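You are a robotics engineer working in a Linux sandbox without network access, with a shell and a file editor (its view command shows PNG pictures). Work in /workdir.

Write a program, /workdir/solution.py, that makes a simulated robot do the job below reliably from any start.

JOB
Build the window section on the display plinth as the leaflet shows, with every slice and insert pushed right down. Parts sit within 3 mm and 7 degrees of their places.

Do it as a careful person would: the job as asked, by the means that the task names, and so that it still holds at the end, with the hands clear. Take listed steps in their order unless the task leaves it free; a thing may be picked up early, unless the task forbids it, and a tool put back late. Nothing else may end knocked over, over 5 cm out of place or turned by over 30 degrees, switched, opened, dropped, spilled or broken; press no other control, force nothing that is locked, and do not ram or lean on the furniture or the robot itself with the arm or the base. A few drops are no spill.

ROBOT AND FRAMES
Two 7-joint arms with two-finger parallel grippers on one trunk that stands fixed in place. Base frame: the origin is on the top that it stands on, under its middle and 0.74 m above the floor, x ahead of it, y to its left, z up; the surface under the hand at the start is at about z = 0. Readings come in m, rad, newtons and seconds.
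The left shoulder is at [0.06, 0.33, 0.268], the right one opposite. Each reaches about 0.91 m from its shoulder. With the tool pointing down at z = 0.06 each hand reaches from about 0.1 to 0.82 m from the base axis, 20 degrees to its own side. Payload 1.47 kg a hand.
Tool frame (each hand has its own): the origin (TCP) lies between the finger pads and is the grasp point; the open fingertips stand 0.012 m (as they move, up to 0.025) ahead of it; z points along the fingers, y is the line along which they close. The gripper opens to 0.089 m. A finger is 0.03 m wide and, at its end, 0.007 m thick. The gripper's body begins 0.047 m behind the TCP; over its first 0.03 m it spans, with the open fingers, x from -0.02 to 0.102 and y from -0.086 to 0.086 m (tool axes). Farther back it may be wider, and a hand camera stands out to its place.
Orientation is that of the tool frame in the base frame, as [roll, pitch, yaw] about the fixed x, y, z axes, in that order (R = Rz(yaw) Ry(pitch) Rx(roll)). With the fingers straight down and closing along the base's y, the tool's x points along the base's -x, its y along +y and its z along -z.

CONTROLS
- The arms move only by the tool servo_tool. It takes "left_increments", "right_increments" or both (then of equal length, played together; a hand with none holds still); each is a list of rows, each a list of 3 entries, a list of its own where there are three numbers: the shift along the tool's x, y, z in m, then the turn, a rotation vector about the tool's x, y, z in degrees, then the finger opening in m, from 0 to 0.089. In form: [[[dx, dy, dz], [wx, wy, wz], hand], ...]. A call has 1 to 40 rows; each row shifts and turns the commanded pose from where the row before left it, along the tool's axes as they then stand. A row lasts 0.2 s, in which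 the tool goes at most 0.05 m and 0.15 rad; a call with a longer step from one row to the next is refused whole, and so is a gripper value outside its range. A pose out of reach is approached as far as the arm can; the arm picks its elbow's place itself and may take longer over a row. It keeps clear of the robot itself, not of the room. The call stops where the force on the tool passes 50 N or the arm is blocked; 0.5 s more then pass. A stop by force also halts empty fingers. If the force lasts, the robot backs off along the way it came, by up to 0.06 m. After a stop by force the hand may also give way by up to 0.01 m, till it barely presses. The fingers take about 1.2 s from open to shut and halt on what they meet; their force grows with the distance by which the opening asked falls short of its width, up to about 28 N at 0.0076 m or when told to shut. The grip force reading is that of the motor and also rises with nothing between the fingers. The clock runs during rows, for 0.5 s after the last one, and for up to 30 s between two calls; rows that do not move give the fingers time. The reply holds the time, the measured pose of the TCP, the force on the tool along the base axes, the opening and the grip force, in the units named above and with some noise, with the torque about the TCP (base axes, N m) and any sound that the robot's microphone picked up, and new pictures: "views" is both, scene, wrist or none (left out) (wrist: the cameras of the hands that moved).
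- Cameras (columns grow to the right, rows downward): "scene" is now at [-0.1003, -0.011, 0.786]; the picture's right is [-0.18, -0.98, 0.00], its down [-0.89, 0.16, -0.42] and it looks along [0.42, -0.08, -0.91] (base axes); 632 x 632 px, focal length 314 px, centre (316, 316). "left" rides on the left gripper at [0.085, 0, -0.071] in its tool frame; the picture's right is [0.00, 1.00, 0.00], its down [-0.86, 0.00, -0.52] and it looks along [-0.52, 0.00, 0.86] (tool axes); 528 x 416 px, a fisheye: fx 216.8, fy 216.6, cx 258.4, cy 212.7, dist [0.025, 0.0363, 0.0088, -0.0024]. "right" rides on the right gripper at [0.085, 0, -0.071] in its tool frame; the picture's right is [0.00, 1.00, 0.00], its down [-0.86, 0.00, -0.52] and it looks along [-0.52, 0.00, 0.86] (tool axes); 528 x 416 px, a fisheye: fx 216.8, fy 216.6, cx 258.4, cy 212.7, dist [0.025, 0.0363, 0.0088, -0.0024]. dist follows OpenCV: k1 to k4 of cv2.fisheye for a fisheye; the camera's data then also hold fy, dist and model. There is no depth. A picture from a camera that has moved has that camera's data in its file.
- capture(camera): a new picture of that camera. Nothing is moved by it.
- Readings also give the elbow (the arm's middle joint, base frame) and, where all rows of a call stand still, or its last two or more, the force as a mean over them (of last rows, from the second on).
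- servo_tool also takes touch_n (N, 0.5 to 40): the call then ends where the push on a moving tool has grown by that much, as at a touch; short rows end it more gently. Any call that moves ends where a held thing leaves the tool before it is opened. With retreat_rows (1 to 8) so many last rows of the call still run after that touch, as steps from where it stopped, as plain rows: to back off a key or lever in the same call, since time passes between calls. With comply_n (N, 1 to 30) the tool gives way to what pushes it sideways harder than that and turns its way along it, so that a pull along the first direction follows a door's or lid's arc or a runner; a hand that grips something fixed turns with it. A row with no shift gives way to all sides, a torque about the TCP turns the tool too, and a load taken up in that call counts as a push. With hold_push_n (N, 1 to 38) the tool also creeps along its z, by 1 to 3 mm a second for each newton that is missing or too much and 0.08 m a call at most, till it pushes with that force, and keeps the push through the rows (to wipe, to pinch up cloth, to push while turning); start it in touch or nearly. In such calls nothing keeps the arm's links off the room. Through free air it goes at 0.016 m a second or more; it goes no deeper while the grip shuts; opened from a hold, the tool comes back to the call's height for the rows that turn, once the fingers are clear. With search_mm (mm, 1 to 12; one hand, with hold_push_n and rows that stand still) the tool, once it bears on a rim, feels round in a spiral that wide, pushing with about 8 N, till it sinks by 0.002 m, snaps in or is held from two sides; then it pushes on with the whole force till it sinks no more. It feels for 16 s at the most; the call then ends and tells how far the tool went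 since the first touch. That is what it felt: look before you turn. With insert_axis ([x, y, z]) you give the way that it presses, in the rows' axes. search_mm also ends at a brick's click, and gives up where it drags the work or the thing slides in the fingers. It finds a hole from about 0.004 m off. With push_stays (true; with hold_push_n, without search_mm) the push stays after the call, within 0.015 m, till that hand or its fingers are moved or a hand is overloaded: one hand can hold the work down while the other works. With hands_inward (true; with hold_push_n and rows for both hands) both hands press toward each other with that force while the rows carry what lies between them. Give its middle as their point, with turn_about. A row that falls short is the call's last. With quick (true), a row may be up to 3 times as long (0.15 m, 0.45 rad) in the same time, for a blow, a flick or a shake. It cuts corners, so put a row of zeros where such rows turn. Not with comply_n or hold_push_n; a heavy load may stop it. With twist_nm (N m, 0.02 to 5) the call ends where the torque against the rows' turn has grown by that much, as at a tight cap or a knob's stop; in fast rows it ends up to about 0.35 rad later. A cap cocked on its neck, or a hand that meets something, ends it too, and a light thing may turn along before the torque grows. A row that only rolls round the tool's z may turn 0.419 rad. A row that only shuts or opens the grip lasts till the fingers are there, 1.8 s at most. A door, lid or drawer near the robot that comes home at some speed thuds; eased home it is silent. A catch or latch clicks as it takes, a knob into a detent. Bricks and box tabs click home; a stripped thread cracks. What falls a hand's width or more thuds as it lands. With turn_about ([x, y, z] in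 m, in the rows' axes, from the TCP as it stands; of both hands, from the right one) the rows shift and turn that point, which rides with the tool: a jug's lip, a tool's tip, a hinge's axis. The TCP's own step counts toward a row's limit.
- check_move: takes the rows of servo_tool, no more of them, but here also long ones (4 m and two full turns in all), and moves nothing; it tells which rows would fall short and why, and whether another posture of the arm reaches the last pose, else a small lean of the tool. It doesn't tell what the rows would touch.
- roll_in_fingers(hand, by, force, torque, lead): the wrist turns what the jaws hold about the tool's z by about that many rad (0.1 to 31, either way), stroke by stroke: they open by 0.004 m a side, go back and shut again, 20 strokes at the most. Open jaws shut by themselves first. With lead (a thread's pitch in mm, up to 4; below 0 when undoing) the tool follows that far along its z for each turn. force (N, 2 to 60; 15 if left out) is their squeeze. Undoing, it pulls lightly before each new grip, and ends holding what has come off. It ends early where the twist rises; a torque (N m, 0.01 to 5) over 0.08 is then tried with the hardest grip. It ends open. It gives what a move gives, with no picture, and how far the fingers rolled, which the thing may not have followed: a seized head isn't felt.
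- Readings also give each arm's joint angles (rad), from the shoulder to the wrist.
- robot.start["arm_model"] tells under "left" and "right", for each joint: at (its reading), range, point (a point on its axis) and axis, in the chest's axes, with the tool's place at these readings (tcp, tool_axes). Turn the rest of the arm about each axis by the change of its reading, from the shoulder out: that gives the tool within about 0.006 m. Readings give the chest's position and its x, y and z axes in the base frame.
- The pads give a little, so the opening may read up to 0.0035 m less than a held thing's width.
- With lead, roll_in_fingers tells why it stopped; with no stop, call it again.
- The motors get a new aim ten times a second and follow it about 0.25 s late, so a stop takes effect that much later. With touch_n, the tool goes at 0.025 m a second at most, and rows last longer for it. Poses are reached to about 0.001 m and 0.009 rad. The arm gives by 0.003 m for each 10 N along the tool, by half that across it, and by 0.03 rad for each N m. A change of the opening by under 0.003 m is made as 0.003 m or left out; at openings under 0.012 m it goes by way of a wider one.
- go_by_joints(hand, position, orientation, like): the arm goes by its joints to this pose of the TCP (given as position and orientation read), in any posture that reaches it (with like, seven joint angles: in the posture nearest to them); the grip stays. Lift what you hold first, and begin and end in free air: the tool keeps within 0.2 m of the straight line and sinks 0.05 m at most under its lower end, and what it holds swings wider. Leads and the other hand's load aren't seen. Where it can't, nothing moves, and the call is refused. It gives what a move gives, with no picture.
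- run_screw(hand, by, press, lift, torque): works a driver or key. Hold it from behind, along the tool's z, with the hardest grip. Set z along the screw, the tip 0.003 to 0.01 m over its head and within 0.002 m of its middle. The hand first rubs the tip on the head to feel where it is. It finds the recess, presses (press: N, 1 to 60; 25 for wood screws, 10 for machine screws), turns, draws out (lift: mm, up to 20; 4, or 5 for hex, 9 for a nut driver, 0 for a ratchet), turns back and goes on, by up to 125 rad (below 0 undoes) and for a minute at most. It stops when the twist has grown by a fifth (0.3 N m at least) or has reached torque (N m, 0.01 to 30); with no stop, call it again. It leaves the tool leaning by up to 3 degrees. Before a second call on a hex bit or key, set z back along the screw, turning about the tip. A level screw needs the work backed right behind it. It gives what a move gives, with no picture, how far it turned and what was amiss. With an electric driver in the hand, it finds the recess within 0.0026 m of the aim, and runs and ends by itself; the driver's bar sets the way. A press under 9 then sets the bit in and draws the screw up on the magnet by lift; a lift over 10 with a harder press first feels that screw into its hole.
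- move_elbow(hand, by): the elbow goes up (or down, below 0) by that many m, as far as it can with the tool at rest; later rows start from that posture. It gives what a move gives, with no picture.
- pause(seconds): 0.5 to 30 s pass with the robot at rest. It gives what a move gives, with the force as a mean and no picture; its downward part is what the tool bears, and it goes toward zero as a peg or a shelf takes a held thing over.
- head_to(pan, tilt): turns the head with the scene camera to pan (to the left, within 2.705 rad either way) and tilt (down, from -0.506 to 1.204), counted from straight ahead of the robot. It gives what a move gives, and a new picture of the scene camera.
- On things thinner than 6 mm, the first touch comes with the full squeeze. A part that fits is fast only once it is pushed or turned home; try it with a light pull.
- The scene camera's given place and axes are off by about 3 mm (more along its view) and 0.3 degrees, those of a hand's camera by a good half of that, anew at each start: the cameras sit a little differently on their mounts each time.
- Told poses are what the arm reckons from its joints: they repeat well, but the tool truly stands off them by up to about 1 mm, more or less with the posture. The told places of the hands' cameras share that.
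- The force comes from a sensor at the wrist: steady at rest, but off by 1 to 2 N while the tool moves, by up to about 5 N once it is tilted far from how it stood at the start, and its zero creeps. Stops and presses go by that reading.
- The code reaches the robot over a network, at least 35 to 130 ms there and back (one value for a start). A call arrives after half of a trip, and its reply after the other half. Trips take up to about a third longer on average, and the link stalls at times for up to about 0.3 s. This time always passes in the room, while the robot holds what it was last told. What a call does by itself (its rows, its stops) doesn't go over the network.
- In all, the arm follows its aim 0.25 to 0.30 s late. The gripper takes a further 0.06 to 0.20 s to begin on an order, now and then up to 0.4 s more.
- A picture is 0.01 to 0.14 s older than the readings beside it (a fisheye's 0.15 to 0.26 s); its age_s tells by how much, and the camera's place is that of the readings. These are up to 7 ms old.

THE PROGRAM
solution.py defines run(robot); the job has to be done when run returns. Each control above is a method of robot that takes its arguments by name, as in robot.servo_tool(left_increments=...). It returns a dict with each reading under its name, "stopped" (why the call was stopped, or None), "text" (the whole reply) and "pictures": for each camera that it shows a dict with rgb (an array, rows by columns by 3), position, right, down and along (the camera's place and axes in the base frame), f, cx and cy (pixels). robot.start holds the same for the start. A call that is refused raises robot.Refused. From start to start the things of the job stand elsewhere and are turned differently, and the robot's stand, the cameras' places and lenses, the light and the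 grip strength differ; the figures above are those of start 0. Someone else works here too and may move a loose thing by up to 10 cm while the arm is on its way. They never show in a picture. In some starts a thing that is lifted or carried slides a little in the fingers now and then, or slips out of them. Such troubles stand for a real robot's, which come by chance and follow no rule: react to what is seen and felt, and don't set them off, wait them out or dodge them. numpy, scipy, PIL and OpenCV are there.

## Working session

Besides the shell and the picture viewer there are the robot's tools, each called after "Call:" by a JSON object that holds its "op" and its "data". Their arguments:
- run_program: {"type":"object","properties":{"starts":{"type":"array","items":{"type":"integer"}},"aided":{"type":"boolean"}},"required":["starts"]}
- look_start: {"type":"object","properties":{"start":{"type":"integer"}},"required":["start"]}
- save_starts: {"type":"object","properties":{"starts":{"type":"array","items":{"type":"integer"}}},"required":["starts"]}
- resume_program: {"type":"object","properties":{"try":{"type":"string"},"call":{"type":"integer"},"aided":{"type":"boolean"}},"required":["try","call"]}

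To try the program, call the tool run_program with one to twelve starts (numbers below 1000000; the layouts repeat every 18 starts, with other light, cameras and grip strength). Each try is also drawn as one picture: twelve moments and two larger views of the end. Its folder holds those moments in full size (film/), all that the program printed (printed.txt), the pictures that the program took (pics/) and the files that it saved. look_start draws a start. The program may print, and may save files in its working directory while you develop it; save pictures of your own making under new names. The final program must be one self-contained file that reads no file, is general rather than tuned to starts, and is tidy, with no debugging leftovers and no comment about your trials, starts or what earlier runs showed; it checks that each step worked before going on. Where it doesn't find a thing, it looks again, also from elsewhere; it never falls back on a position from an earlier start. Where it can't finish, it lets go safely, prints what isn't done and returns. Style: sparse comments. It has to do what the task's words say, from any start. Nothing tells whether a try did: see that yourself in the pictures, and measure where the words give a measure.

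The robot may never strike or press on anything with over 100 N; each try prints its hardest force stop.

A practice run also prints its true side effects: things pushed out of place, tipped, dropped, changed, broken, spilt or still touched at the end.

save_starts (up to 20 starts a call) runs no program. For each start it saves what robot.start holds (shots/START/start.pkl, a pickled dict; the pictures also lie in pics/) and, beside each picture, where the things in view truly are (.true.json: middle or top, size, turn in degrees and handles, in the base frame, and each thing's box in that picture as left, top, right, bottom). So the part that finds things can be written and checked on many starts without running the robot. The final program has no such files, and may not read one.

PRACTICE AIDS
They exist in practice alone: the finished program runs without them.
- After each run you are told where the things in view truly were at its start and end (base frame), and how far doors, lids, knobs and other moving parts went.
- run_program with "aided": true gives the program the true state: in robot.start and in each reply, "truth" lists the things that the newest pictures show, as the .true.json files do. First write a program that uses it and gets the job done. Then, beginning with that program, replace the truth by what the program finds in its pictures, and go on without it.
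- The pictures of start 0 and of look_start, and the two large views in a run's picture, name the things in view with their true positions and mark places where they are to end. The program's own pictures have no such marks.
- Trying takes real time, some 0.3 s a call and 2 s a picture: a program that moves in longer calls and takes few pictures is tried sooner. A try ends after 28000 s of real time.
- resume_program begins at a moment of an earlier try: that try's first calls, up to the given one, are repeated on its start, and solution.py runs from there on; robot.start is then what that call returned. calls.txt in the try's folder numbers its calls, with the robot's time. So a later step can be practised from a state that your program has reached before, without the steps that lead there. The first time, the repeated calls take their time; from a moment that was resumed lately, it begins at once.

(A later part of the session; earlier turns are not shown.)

```bash
cd /workdir; cp dev/final_v1.py solution.py; cd runs; for r in 055_start101 055_start109 055_start110; do echo $r; sed -n '/--- glazing/,$p' $r/log.txt | grep -E "inspect glazing|bridge|creep|lever|PRINT|bead" | grep -v "track bead" | cut -c1-165 | head -64; done
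```

```text
055_start101
[451 693]    creep 0.7:9 0.6:10 0.5:13 side [-0.8 -2.7] xy [ 0.5 -0.2] gap 28.10
[451 693]    lever [-4.9 33.4] limit 12
[456 699]   match inspect glazing 1 q 0.82 moved [ 0.3 -0.2 -0.7 -0.2  0.  -0. ] err [-0.5 -1.4 -0.6] yaw 0.6 tilt 1/0
[458 699] --- bridge right cost 0.1 w 0.005 lean 0->-0 yaw -181->-180 short 8 final True up 1
[465 712]   match take bridge 2 q 0.80 moved [-0.7 -0.3  0.  -0.3  0.5  0.2] err [-0.2 -0.2 -0.1] yaw 0.1 tilt 2/3
[472 721]   track bridge slid [ 1.   0.   2.1 -0.  -6.6  0. ] q 0.78 err [-5.7 -0.3 -1.8] yaw 0.5 tilt 7/2 gap 4.90
[474 725]   track bridge slid [ 0.5 -0.  -0.6 -0.   0.4 -0. ] q 0.78 err [-4.5 -0.1 -0.9] yaw 0.4 tilt 6/1 gap 4.90
[476 727]   track bridge slid [-1.   0.  -1.8 -0.   6.8 -0. ] q 0.78 err [1.1 0.5 1.4] yaw 0.4 tilt 7/7 gap 4.90
[476 727]   sight bridge [ 0. -0.  0.  0.  0. -0.] q [0.0]
[481 736]    creep -0.0:0 side [-0.2  0.2] xy [ 0.5 -0.1] gap 4.90
[481 736]    lever [0. 0.] limit 12
[485 741]   match inspect bridge 1 q 0.85 moved [ 0.5 -1.7 -8.9 -0.6  0.1  0.9] err [-0.1 -0.4 -0. ] yaw 0.4 tilt 0/0
[488 745]   match inspect bridge 2 q 0.63 moved [-0.1 -0.9 -6.7  0.   0.5  0.6] err [ 0.2 -0.2  2.2] yaw 0.1 tilt 1/0
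[499 760]    creep 5.6:0 3.3:0 0.9:0 0.7:2 0.6:5 side [-0.8  0. ] xy [-0.   0.6] gap 0.00
[502 763]   match inspect bridge 1 q 0.64 moved [-0.1  1.4 -0.   0.2  0.5  1. ] err [ 0.5 -0.3 -0. ] yaw -0.9 tilt 1/0
[505 767]   match inspect bridge 2 q 0.63 moved [-0.1  1.3  0.1  0.3  0.6  1. ] err [ 0.2 -0.3  0.1] yaw -0.9 tilt 1/0
[507 767] --- bead right cost 0.1 w 0.02 lean 0->-0 yaw -157->-180 short 11 final True up 1
[509 772]   match take bead 1 q 0.91 moved [-0.1 -0.   0.  -0.   0.  -1.9] err [ 0.7 -1.  -0. ] yaw 0.8 tilt 0/0
[519 786]   sight bead [-0.  0.  0.  0.  0. -0.] q [0.0]
[525 796]    lever [0. 0.] limit 12
[530 802]   match inspect bead 1 q 0.94 moved [ -2.6   2.1 -11.1   0.8   0.4   0.4] err [ 0.2 -0.5 -0.4] yaw 0.7 tilt 1/0
055_start109
[440 640]    lever [0. 0.] limit 12
[445 646]   match inspect glazing 1 q 0.81 moved [ 0.6 -0.2 -0.1 -0.2 -0.5  0.2] err [-0.1 -1.  -0.2] yaw 0.3 tilt 0/0
[447 646] --- bridge right cost 0.1 w 0.005 lean 0->0 yaw -175->-180 short 8 final True up 1
[454 658]   match take bridge 2 q 0.75 moved [-0.5 -1.   0.   0.4  0.2  0.1] err [-0.2  0.  -0.1] yaw 0.0 tilt 3/3
[460 666]   track bridge slid [0.  0.  0.3 0.  0.  0. ] q 0.84 err [ 0.1  0.2 -0.2] yaw -0.1 tilt 3/3 gap 4.70
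[462 670]   track bridge slid [-0.5  0.   0.3  0.   0.   0. ] q 0.84 err [-0.4  0.6 -0.8] yaw 0.2 tilt 0/0 gap 4.70
[464 671]   track bridge slid [0.  0.  0.3 0.  0.2 0. ] q 0.84 err [-0.5  0.4 -1.3] yaw 0.2 tilt 0/0 gap 4.70
[464 671]   sight bridge [-0.  0.  0.  0.  0. -0.] q [0.0]
[468 679]    lever [0. 0.] limit 12
[472 683]   match inspect bridge 1 q 0.75 moved [-0.9 -0.6 -8.  -0.   0.4 -0.1] err [-0.5 -0.2  0.3] yaw 0.0 tilt 0/0
[475 687]   match inspect bridge 2 q 0.67 moved [-0.9 -0.7 -6.5  0.   0.4 -0.6] err [-0.6 -0.2  1.8] yaw -0.4 tilt 0/0
[484 697]   match inspect bridge 1 q 0.59 moved [-0.1 -0.4 -1.5  0.4 -0.1 -0.3] err [-0.8  0.3 -1.5] yaw -0.2 tilt 0/0
[487 701]   match inspect bridge 2 q 0.61 moved [ 0.8 -0.5 -2.   0.4 -0.  -1. ] err [-0.9 -0.7 -2. ] yaw -0.9 tilt 0/0
[489 701] --- bead right cost 0.1 w 0.02 lean 0->-0 yaw -154->-180 short 11 final True up 1
[491 706]   match take bead 1 q 0.88 moved [-0.4  0.1  0.   0.   0.  -1.1] err [ 0.7 -0.1  0.1] yaw 1.3 tilt 0/0
[501 720]   sight bead [-0.  0.  0.  0.  0. -0.] q [0.0]
[508 730]    lever [0. 0.] limit 12
[512 735]   sight bead [-0.  0.  0.  0.  0. -0.] q [0.0]
[519 746]    creep -0.7:0 side [-0.1  0.1] xy [-0.5 -0.2] gap 20.00
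[519 746]    lever [0. 0.] limit 12
[523 751]   sight bead [-0.  0.  0.  0.  0. -0.] q [0.0]
[530 762]    creep -0.5:-0 side [-0.1 -0.1] xy [-0.3 -0.2] gap 20.00
[530 762]    lever [0. 0.] limit 12
[535 767]   match inspect bead 1 q 0.95 moved [ -2.5   2.7 -11.7   1.    0.6   0.3] err [-0.4  0.1 -0.3] yaw 0.4 tilt 1/0
055_start110
[429 673]    lever [0. 0.] limit 12
[434 679]   match inspect glazing 1 q 0.77 moved [ 0.2 -0.5 -0.5 -0.2  0.   0.1] err [-0.5  0.3 -0.5] yaw 0.1 tilt 0/0
[436 679] --- bridge right cost 0.1 w 0.005 lean 0->0 yaw -186->-180 short 8 final True up 1
[443 694]   match take bridge 2 q 0.66 moved [-0.9  0.4  0.1  0.4  0.6 -0.1] err [ 0.5  1.5 -0.1] yaw 0.3 tilt 2/3
[449 702]   track bridge slid [ 0.   0.  -0.3 -0.   0.   0. ] q 0.70 err [0.4 0.6 0.6] yaw 0.5 tilt 2/2 gap 4.80
[451 705]   track bridge slid [ 0.  0. -0. -0.  0.  0.] q 0.70 err [-0.3  0.7  0.4] yaw 0.0 tilt 0/0 gap 4.80
[453 706]   track bridge slid [ 0.   0.   0.6 -0.  -0.2 -0. ] q 0.70 err [-0.5  0.6  0.3] yaw 0.0 tilt 0/0 gap 4.80
[453 706]   sight bridge [ 0. -0.  0.  0.  0.  0.] q [0.0]
[457 714]    lever [0. 0.] limit 12
[461 718]   match inspect bridge 1 q 0.67 moved [ 0.3 -0.8 -8.  -0.4 -0.6 -0.6] err [-1.   0.8 -0.5] yaw -0.6 tilt 1/2
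[464 722]   match inspect bridge 2 q 0.63 moved [ 0.2 -1.1 -8.1 -0.5 -0.6 -0.6] err [-1.2  0.9 -0.5] yaw -0.6 tilt 1/2
[474 733]   match inspect bridge 1 q 0.74 moved [-1.   1.2 -0.6 -0.4 -0.5 -0. ] err [-0.8  0.8 -0.6] yaw 0.0 tilt 1/2
[477 737]   match inspect bridge 2 q 0.67 moved [-1.   0.9 -0.2 -0.5 -0.6 -0.9] err [-0.9  0.9 -0.2] yaw -0.9 tilt 1/2
[483 737] --- bead right cost 6.3 w 0.023 lean 30->30 yaw -301->-270 short 0 final False up 1
[485 747]   match take bead 1 q 0.90 moved [ 0.3 -0.3  0.   0.  -0.   0.2] err [-0.2  0.2 -0. ] yaw 0.5 tilt 0/0
[489 752] PRINT bead: the fingers did not get round it
[497 752] --- bead right cost 7.4 w 0.023 lean -60->-60 yaw -120->-135 short 0 final False up 1
[500 764]   match take bead 1 q 0.91 moved [-0.  -0.  -0.  -0.   0.  -0.1] err [-0.2  0.2 -0. ] yaw 0.4 tilt 0/0
[510 779]   sight bead [0. 0. 0. 0. 0. 0.] q [0.2]
[517 790]    creep 1.0:4 1.0:7 1.0:10 1.0:13 side [-0.7 -0.6] xy [0.2 0.1] gap 22.50
[517 790]    lever [ 1.4 11.9] limit 12
[522 796]   match inspect bead 1 q 0.90 moved [-0.5  0.7 -0.  -0.   0.  -0.3] err [-0.1 -0.1 -0. ] yaw -0.3 tilt 0/0
[525 802]   match inspect bead 2 q 0.80 moved [-0.6  0.6  0.  -0.   0.  -0.5] err [-0.1 -0.   0. ] yaw -0.5 tilt 0/0
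[527 802] --- bead right cost 0.4 w 0.02 lean 0->-0 yaw -226->-180 short 11 final True up 1
[529 806]   match take bead 1 q 0.82 moved [-0.1  0.1  0.  -0.   0.   2.7] err [-0.  0.  0.] yaw 2.1 tilt 0/0
[538 823]   sight bead [0. 0. 0. 0. 0. 0.] q [0.0]
[543 831]    lever [0. 0.] limit 12
[548 836]   match inspect bead 1 q 0.90 moved [ -1.3   0.5 -10.7   0.5   1.    0.8] err [-0.3  1.4 -0.2] yaw 0.8 tilt 1/0
```

```bash
cd /workdir; md5sum solution.py dev/final_v1.py; wc -l solution.py; ls runs | tail -15; grep -n "open(\|pickle\|truth\|imwrite\|np.load" solution.py | head
```

```text
475321f491b8d3f85883afb5663ee3c1  solution.py
475321f491b8d3f85883afb5663ee3c1  dev/final_v1.py
1730 solution.py
053_start102
053_start103
053_start104
053_start105
053_start106
054_start107
054_start108
054_start109
054_start110
054_start111
054_start112
055_start101
055_start105
055_start109
055_start110
```

```bash
cd /workdir; sed -n 1,420p solution.py
```

```text
import collections
import contextlib
import copy
import functools
import itertools
import math

import cv2
import numpy as np
from numpy.linalg import inv
from scipy import ndimage, signal
from scipy.spatial.transform import Rotation

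MM = 1e-3
DEG = math.pi / 180
EX, EY, EZ = np.eye(3)


# ---------------------------------------------------------------- poses

def rot(vec):
    return Rotation.from_rotvec(np.asarray(vec, float)).as_matrix()


def rotvec(R):
    return Rotation.from_matrix(R).as_rotvec()


def pose(p=(0, 0, 0), R=None):
    T = np.eye(4)
    T[:3, 3] = p
    if R is not None:
        T[:3, :3] = R
    return T


def flat(x, y, yaw=0.0, z=0.0):
    return pose((x, y, z), rot(EZ * yaw))


def apply(T, P):
    return np.asarray(P, float) @ T[:3, :3].T + T[:3, 3]


def shifted(T, d):
    return pose(T[:3, 3] + d, T[:3, :3])


def raised(T, by):
    return shifted(T, EZ * by)


def yaw_of(T):
    return math.atan2(T[1, 0], T[0, 0])


def wrap(a, period=2 * math.pi):
    return (a + period / 2) % period - period / 2


def unit(v):
    return v / (np.linalg.norm(v, axis=-1, keepdims=True) + 1e-12)


def corners(box):
    return np.array([[x, y, z] for x in box[:, 0] for y in box[:, 1] for z in box[:, 2]])


def grid(lo, hi, cell, z=0.0):
    X, Y = np.meshgrid(np.arange(lo[0], hi[0], cell), np.arange(lo[1], hi[1], cell))
    return np.stack([X, Y, np.full_like(X, z)], -1)


def rectangle(x0, x1, y0, y1):
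    return [(x0, y0), (x1, y0), (x1, y1), (x0, y1)]


# ---------------------------------------------------------------- shapes (sizes in mm)

OUTLINE, RIM, HOLE, CREASE = range(4)


class Shape:
    """Edges to match in pictures and boxes that fill the thing, in its own frame (origin under its middle)."""

    def __init__(self, height, colour, turns=1):
        self.height, self.colour, self.turns = height * MM, colour, turns
        self.edges, self.boxes, self.mark = [], [], None

    def box(self, x0, x1, y0, y1, z0=0, z1=None):
        z1 = self.height / MM if z1 is None else z1
        self.boxes.append(np.array([[x0, y0, z0], [x1, y1, z1]]) * MM)
        return self

    def rim(self, polygon, kind=RIM, skip=(), foot=False):
        """Anticlockwise border of the bright top face, and with foot that of the opposite face too."""
        for z, normal in [(self.height / MM, EZ), (0, -EZ)][:1 + foot]:
            P = np.array([(x, y, z) for x, y in polygon]) * MM
            for i, (a, b) in enumerate(zip(P, np.roll(P, -1, 0))):
                if i not in skip:
                    self.edges.append((a, b, normal, unit(np.cross(b - a, EZ)) * (-1 if kind == HOLE else 1), kind))
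        return self

    def loft(self, rings, skip=(), top=True):
        """Outline edges of the solid through anticlockwise rings, given as (polygon, z) from the foot up."""
        L = [np.array([(x, y, z) for x, y in polygon]) * MM for polygon, z in rings]
        n = len(L[0])
        N = [unit(np.cross(np.roll(a, -1, 0) - a, b - a)) for a, b in zip(L, L[1:])]
        faces = [np.tile(-EZ, (n, 1))] + N + [np.tile(EZ, (n, 1))]
        for k, ring in enumerate(L):
            for i in range(n):
                if (top or k < len(N)) and (k > 0 or i not in skip):
                    self.edges.append((ring[i], ring[(i + 1) % n], faces[k][i], faces[k + 1][i], OUTLINE))
                if k < len(N) and np.cross(N[k][i - 1], N[k][i])[2] > 0 and i not in skip and (i - 1) % n not in skip:
                    self.edges.append((ring[i], L[k + 1][i], N[k][i - 1], N[k][i], OUTLINE))
        return self

    def strip(self, a, b, z0=0, z1=None):
        """The borders of a band that runs up a side between two points, given in anticlockwise order."""
        a, b = np.array([(*a, z0), (*b, z0)]) * MM
        up, along = EZ * (self.height if z1 is None else (z1 - z0) * MM), unit(b - a)
        borders = [(a, a + up, -along), (b, b + up, along), (a, b, -EZ), (a + up, b + up, EZ)]
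        for start, end, outward in borders[:3 if z1 is None else 4]:
            self.edges.append((start, end, np.cross(along, EZ), outward, CREASE))
        return self

    def marked(self, colour, x0, x1, y0, y1, z0, z1):
        """Name the box by whose colour it is sought when it has tumbled, if that isn't its first box."""
        self.mark = colour, np.array([[x0, y0, z0], [x1, y1, z1]]) * MM
        return self

    def sample(self, spacing=1.5 * MM, margin=0.8 * MM):
        rows = []
        for edge, (a, b, n1, n2, kind) in enumerate(self.edges):
            length = np.linalg.norm(b - a)
            t = (b - a) / length
            n = max(1, int((length - 2 * margin) / spacing))
            for s in margin + (np.arange(n) + 0.5) / n * (length - 2 * margin):
                rows.append([*(a + t * s), *t, *n1, *n2, kind, edge])
        rows = np.array(rows)
        self.points, self.tangent, self.n1, self.n2 = (rows[:, 3 * i:3 * i + 3] for i in range(4))
        self.kind, self.edge = rows[:, 12:].T.astype(int)
        return self

    def shaded(self):
        """The same with no face taken for bright, as in the shade of the fingers."""
        shape = copy.copy(self)
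        shape.kind = np.where(self.kind == RIM, CREASE, self.kind)
        return shape

    def middle(self, T):
        return apply(T, (0, 0, self.height / 2))

    def upended(self, T):
        return T @ pose((0, 0, self.height), rot(EX * math.pi))


# ---------------------------------------------------------------- pictures

MAT = np.array([-0.08, -0.07])
GAMMA = 2.2


def chroma(rgb):
    r, g, b = np.moveaxis(np.log(rgb + 6.0), -1, 0)
    return r - g, b - g


def likeness(rgb, colour):
    """How much each pixel has the named colour, from 0 to 1; white and steel are greys lighter than the deck."""
    r, b = chroma(rgb)
    if colour == 'red':
        m = (r - np.maximum(b, 0) - 0.3) / 0.26
    elif colour == 'yellow':
        m = np.min([(-b - 2.7 * r) / 0.15, (-b - 0.2) / 0.12, (r + 0.06) / 0.06], 0)
    elif colour == 'green':
        m = (-np.maximum(r, b) - 0.13) / 0.08
    elif colour == 'blue':
        m = (b - r - 0.3) / 0.3
    elif colour == 'wood':
        m = np.minimum(r - 0.06, -b - 0.14) / 0.1
    elif colour == 'pink':
        m = np.minimum(r - 0.14, b + 0.05) / 0.06
    else:
        m = np.min([(r + b - MAT.sum() - 0.02) / 0.08, (0.18 - np.hypot(r, b)) / 0.05,
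                    (rgb[..., 1] / np.median(rgb[..., 1]) - 0.7) / 0.25], 0)
    return np.clip(m, 0, 1)


class Camera:
    """What has been learnt of a camera: how it truly sits on its mount, and its colour cast."""

    def __init__(self):
        self.mount, self.gain = np.eye(4), None


class View:
    def __init__(self, picture, camera, hand=None):
        self.camera, self.blockers = camera, [hand] if hand else []
        axes = Rotation.from_matrix(np.column_stack([picture[k] for k in ('right', 'down', 'along')])).as_matrix()
        self.told = pose(picture['position'], axes)
        self.focal = np.array([picture['f'], picture.get('fy', picture['f'])])
        self.centre = np.array([picture['cx'], picture['cy']])
        self.dist = picture.get('dist')
        self.rgb = picture['rgb'].astype(np.float32)
        self.valid = np.pad(np.ones(np.subtract(self.rgb.shape[:2], 8), np.float32), 4)
        if hand:
            down, right = np.indices(self.valid.shape) - self.centre[::-1, None, None]
            self.valid *= (np.hypot(right, down) < 255) & (down < 132)
        if camera.gain is None:
            camera.gain = self.balance()
        self.rgb *= camera.gain
        self.light = self.rgb ** GAMMA

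    @property
    def T(self):
        return self.told @ self.camera.mount

    def balance(self):
        """Gains that give the bench's mat its usual colour."""
        uv = self.project(grid((0.1, -0.55), (0.6, 0.5), 5 * MM).reshape(-1, 3))
        uv = uv[self.read(self.clear, uv)[:, 0] > 0.99]
        seen = np.column_stack(chroma(self.read(cv2.GaussianBlur(self.rgb, (0, 0), 1.5), uv)))
        mat = np.median(seen, 0)
        for _ in range(3):
            mat = np.median(seen[np.argsort(np.linalg.norm(seen - mat, axis=1))[:len(seen) // 2]], 0)
        return np.exp(np.insert(MAT - mat, 1, 0)).astype(np.float32)

    def project(self, P):
        c = apply(inv(self.T), P)
        if self.dist is None:
            return c[..., :2] / np.maximum(c[..., 2:], 1e-3) * self.focal + self.centre
        r = np.hypot(c[..., 0], c[..., 1]) + 1e-12
        a = np.minimum(np.arctan2(r, c[..., 2]), 1.5)
        k, s = self.dist, a * a
        a = a * (1 + s * (k[0] + s * (k[1] + s * (k[2] + s * k[3]))))
        return c[..., :2] * (a / r)[..., None] * self.focal + self.centre

    def sees(self, P):
        """The share of the points that are in the picture and not behind the hand."""
        return self.read(self.clear, self.project(P)).mean()

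    def clear(self):
        """The pixels that show the room and not the hand."""
        mask = self.valid.copy()
        for T, boxes in self.blockers:
            for box in boxes:
                hull = cv2.convexHull(self.project(apply(T, corners(box))).round().astype(np.int32))
                cv2.fillConvexPoly(mask, hull, 0.0)
        return cv2.erode(mask, np.ones((5, 5)))

    @staticmethod
    def read(image, uv):
        return np.stack([ndimage.map_coordinates(c, [uv[..., 1], uv[..., 0]], order=1)
                         for c in np.moveaxis(np.atleast_3d(image), -1, 0)], -1)


def hidden(P, eye, T, boxes, grow):
    """Whether the boxes of a thing at T stand between the points and the eye."""
    Ti = inv(T)
    o = apply(Ti, P)
    d = apply(Ti, eye) - o
    d[np.abs(d) < 1e-9] = 1e-9
    out = np.zeros(len(P), bool)
    for lo, hi in boxes:
        a, b = (lo - grow - o) / d, (hi + grow - o) / d
        near, far = np.minimum(a, b).max(1), np.maximum(a, b).min(1)
        out |= (near < far) & (far > 0.01) & (near < 1)
    return out


def measure(view, shape, T, reach, blockers=()):
    """For each visible model point: its say, its place, px per m of shift, px to the edge seen, how clear that is,
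    and how squarely it is seen. The points of one edge err together, so they share their say."""
    R, eye = T[:3, :3], view.T[:3, 3]
    P = apply(T, shape.points)
    n1, n2 = shape.n1 @ R.T, shape.n2 @ R.T
    ray = unit(eye - P)
    f1, f2 = (n1 * ray).sum(1), (n2 * ray).sum(1)
    rim = shape.kind != OUTLINE
    bright = (shape.kind == HOLE) | (shape.kind == RIM) & (n1[:, 2] > 0.4)
    keep = np.where(rim, f1 > 0.1, f1 * f2 < 0)
    keep &= rim | ~hidden(P, eye, T, shape.boxes, -1.3 * MM)
    for Tb, boxes in [*view.blockers, *blockers]:
        keep &= ~hidden(P, eye, Tb, boxes, 0.5 * MM)
    uv = view.project(P)
    keep &= view.read(view.valid, uv)[:, 0] > 0.99
    index = np.flatnonzero(keep)
    P, uv, rim, bright = P[index], uv[index], rim[index], bright[index]
    J = np.stack([view.project(P + 1e-5 * e) - uv for e in np.eye(3)], -1) / 1e-5
    t = unit(np.einsum('nij,nj->ni', J, shape.tangent[index] @ R.T))
    n = t[:, ::-1] * [1, -1]
    outward = np.where(rim[:, None], n2[index], n1[index] + n2[index])
    n *= np.sign(np.einsum('ni,nij,nj->n', n, J, outward))[:, None]
    g = np.einsum('ni,nij->nj', n, J)

    s = np.arange(-math.ceil(reach) - 3, math.ceil(reach) + 3.1, 0.5)
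    line = uv[:, None] + n[:, None] * s[:, None]
    light = sum(view.read(view.light, line + t[:, None] * k) for k in (-1, 0, 1)) / 3
    profile = light ** (1 / GAMMA)

    def steepness(values):
        slope = ndimage.gaussian_filter1d(values, 1.0, axis=1, order=1) * 2
        return np.where(bright[:, None], np.maximum(-slope.mean(2), 0), np.sqrt((slope ** 2).mean(2)))

    strength, true = steepness(profile), steepness(light)
    score = strength / (strength + 12)
    if shape.colour not in ('white', 'steel'):
        like = likeness(profile, shape.colour)
        inner, outer = np.roll(like, 3, 1), np.roll(like, -3, 1)
        plain = 0.0 if shape.colour == 'red' or reach > 5 else 0.55
        score = score * (plain + (1 - plain) * np.where(rim[:, None], inner, np.clip(inner - outer, -1, 1)))
    peak = (strength >= np.roll(strength, 1, 1)) & (strength > np.roll(strength, -1, 1)) & (np.abs(s) <= reach)
    score = np.where(peak & (strength > 2.5), score, 0)
    best = np.clip(np.argmax(score * np.exp(-0.7 * (s / reach) ** 2), 1), 3, len(s) - 4)
    rows = np.arange(len(P))
    at = best - 2 + np.argmax([true[rows, best + k] for k in range(-2, 3)], 0)
    a, b, c = (true[rows, at + k] for k in (-1, 0, 1))
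    d = s[at] + 0.25 * np.clip((a - c) / np.minimum(a - 2 * b + c, -1e-6), -1, 1)
    edge = shape.edge[index]
    return 1 / (1 + 0.1 * np.bincount(edge)[edge]), P, g, d, score[rows, best], np.where(rim, f1[index], 2.5)


# ---------------------------------------------------------------- the things of the job

def profile(height, outer, holes, boxes, gaskets=()):
    shape = Shape(height, 'white').rim(outer, foot=True).loft([(outer, 0), (outer, height)], skip=gaskets, top=False)
    for hole in holes:
        shape.rim(hole, HOLE, foot=True)
    for box in boxes:
        shape.box(*box)
    return shape.sample()


def bar(width, depth, height, colour, bevel, wall=None):
    def ring(k):
        return rectangle(k - width / 2, width / 2 - k, k - depth / 2, depth / 2 - k)

    shape = Shape(height, colour, turns=4 if width == depth else 2)
    shape.loft([(ring(bevel), 0), (ring(0), 3), (ring(0), height - 3), (ring(bevel), height)])
    if wall:
        shape.rim(ring(wall), HOLE, foot=True)
    return shape.box(-width / 2, width / 2, -depth / 2, depth / 2).sample()


def glazing_unit():
    outer = rectangle(-35, 35, -14, 14)
    shape = Shape(75, 'white').rim(rectangle(-35, 35, 10, 14)).rim(rectangle(-35, 35, -14, -10))
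    shape.rim(rectangle(-30, -22, -10, 10), skip=(0, 2), foot=True).loft([(outer, 0), (outer, 75)], top=False)
    shape.strip((-35, 10), (-35, -10)).strip((-22, -10), (-22, 10))
    for y, way in [(10, -1), (-10, 1)]:
        shape.strip(*[(-30, y), (-22, y)][::way]).strip(*[(-2, 1.4 * y), (24, 1.4 * y)][::way], 26.5, 48.5)
    return shape.box(-35, 35, -14, 14).marked('pink', -2, 24, 13, 15, 26.5, 48.5).sample()


def plinth_pegs():
    shape = Shape(30, 'red')
    for x0, x1, y0, y1 in [(-103.25, -82.25, -35, -9), (-74.25, -27.25, -3, 9.5), (-12.2, 28.8, -17, -6.5),
                           (36.6, 44.8, -67.45, -52.05), (77, 107.75, -42.45, -23.5)]:
        foot, top = rectangle(x0, x1, y0, y1), rectangle(x0 + 2.5, x1 - 2.5, y0 + 2.5, y1 - 2.5)
        shape.loft([(foot, 18), (foot, 26.2), (top, 30)]).rim(top).box(x0, x1, y0, y1, 18, 27)
    return shape.box(109.5, 115.5, -47, -19, 18, 31).sample()


SHAPES = {
    'cill': profile(
        40, [(-11.5, -64.5), (16.5, -64.5), (16.5, 5.5), (10.5, 5.5), (-0.6, 61.3), (-2.6, 64.5), (-16.4, 64.5),
             (-16.4, 60.4), (-11.5, 59.5)],
        [rectangle(-8.5, 13.5, -61.5, -45.5), rectangle(-8.5, 13.5, -43, -16), rectangle(-8.5, 13.5, -13.5, 2.5),
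         [(-8.5, 5.5), (7.5, 5.5), (3, 28.5), (-8.5, 28.5)], [(-8.5, 31), (2.4, 31), (-2.8, 57.5), (-8.5, 57.5)]],
        [(-11.5, 16.5, -64.5, 5.5), (-11.5, 8, 5.5, 24), (-11.5, 4.2, 24, 43), (-11.5, 0.5, 43, 62),
         (-16.5, -2.6, 60, 64.5)],
    ).marked('white', -11.5, 12.5, -64.5, 64.5, 0, 40),
    'frame': profile(
        50, [(-37, -35), (17, -35), (17, 21), (37, 21), (37, 27), (29, 35), (-37, 35)],
        [rectangle(-34, 14, 18.5, 32), rectangle(-34, -20.5, -16, 16), rectangle(-18, 14, -16, 16),
         rectangle(-34, 14, -32, -18.5), [(17, 24), (34, 24), (34, 26), (28, 32), (17, 32)]],
        [(-37, 17, -35, 35), (17, 35, 21, 33)], gaskets=(2,)),
    'sash': profile(
        60, [(-39, -34), (23, -34), (23, 20), (43, 20), (43, 25), (34, 34), (-25, 34), (-25, -22), (-43, -22),
             (-43, -30)],
        [rectangle(-22, 20, 19.5, 31), rectangle(-22, 20, -16, 17), rectangle(-22, 20, -31, -18.5),
         rectangle(-39.4, -25, -31, -25), [(23, 23), (40, 23), (40, 24), (33, 31), (23, 31)]],
        [(-25, 23, -34, 34), (23, 41, 20, 32), (-42, -25, -34, -22)], gaskets=(2, 7)),
    'square steel': bar(31, 31, 74, 'steel', 1.2, wall=1.8),
    'wide steel': bar(41, 32, 84, 'steel', 1.2, wall=1.8),
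    'yellow foam': bar(47, 12, 70, 'yellow', 1.4),
    'green foam': bar(41, 11.5, 80, 'green', 1.4),
    'glazing': glazing_unit(),
    'bridge': bar(5, 28, 94, 'blue', 1.5),
    'bead': profile(90, [(-10, -11.2), (5, -11.2), (10, -2.2), (10, 11.2), (-10, 11.2)],
                    [rectangle(-7, 2.1, -8.2, 8.2)], [(-10, 10, -11.2, 11.2)]).strip((9.7, 12), (3.2, 12)).sample(),
    'plinth': plinth_pegs(),
    'holder': bar(124, 62, 22, 'wood', 0.1),
    'leaflet': Shape(0, 'white').rim(rectangle(-210, 210, 0, 300)).box(-210, 210, 0, 300, -100, 0).sample(8 * MM),
}
DECK, SLOT = 18 * MM, 5 * MM
SLAB = [np.array([[-x, -y, 0], [x, y, z]]) * MM for x, y, z in [(125, 90, 18), (88, 107, 12), (141, 63, 12)]]
# The plinth is fixed to the bench, so the bench's top and the wall behind it are given in the plinth's frame.
TOP, WALL = np.array([[-0.64, -0.4, 0], [0.64, 0.42, 0]]), np.array([[-1, 0.45, 0], [1, 0.6, 1]])
SLOPE = pose(R=rot(EX * 62 * DEG))
SLOTS = {'yellow foam': flat(-42 * MM, 0, 90 * DEG, SLOT), 'green foam': flat(0, 0, 90 * DEG, SLOT),
         'bridge': flat(40 * MM, 0, 0, SLOT)}

# The leaflet's steps in order: what locates the part, and its place on that (mm).
SEATS = {
    'cill': ('plinth', -95.25, 7.5),
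    'frame': ('plinth', -40.75, -22.0),
    'sash': ('plinth', 9.3, -37.0),
    'square steel': ('frame', -2.0, 0.0),
    'wide steel': ('sash', -1.0, 0.5),
    'yellow foam': ('frame', -10.0, -25.25),
    'green foam': ('sash', -1.0, -24.75),
    'glazing': ('plinth', 74.0, -33.0),
    'bridge': ('plinth', 35.7, -33.0),
    'bead': ('plinth', 43.15, -59.75),
}
```

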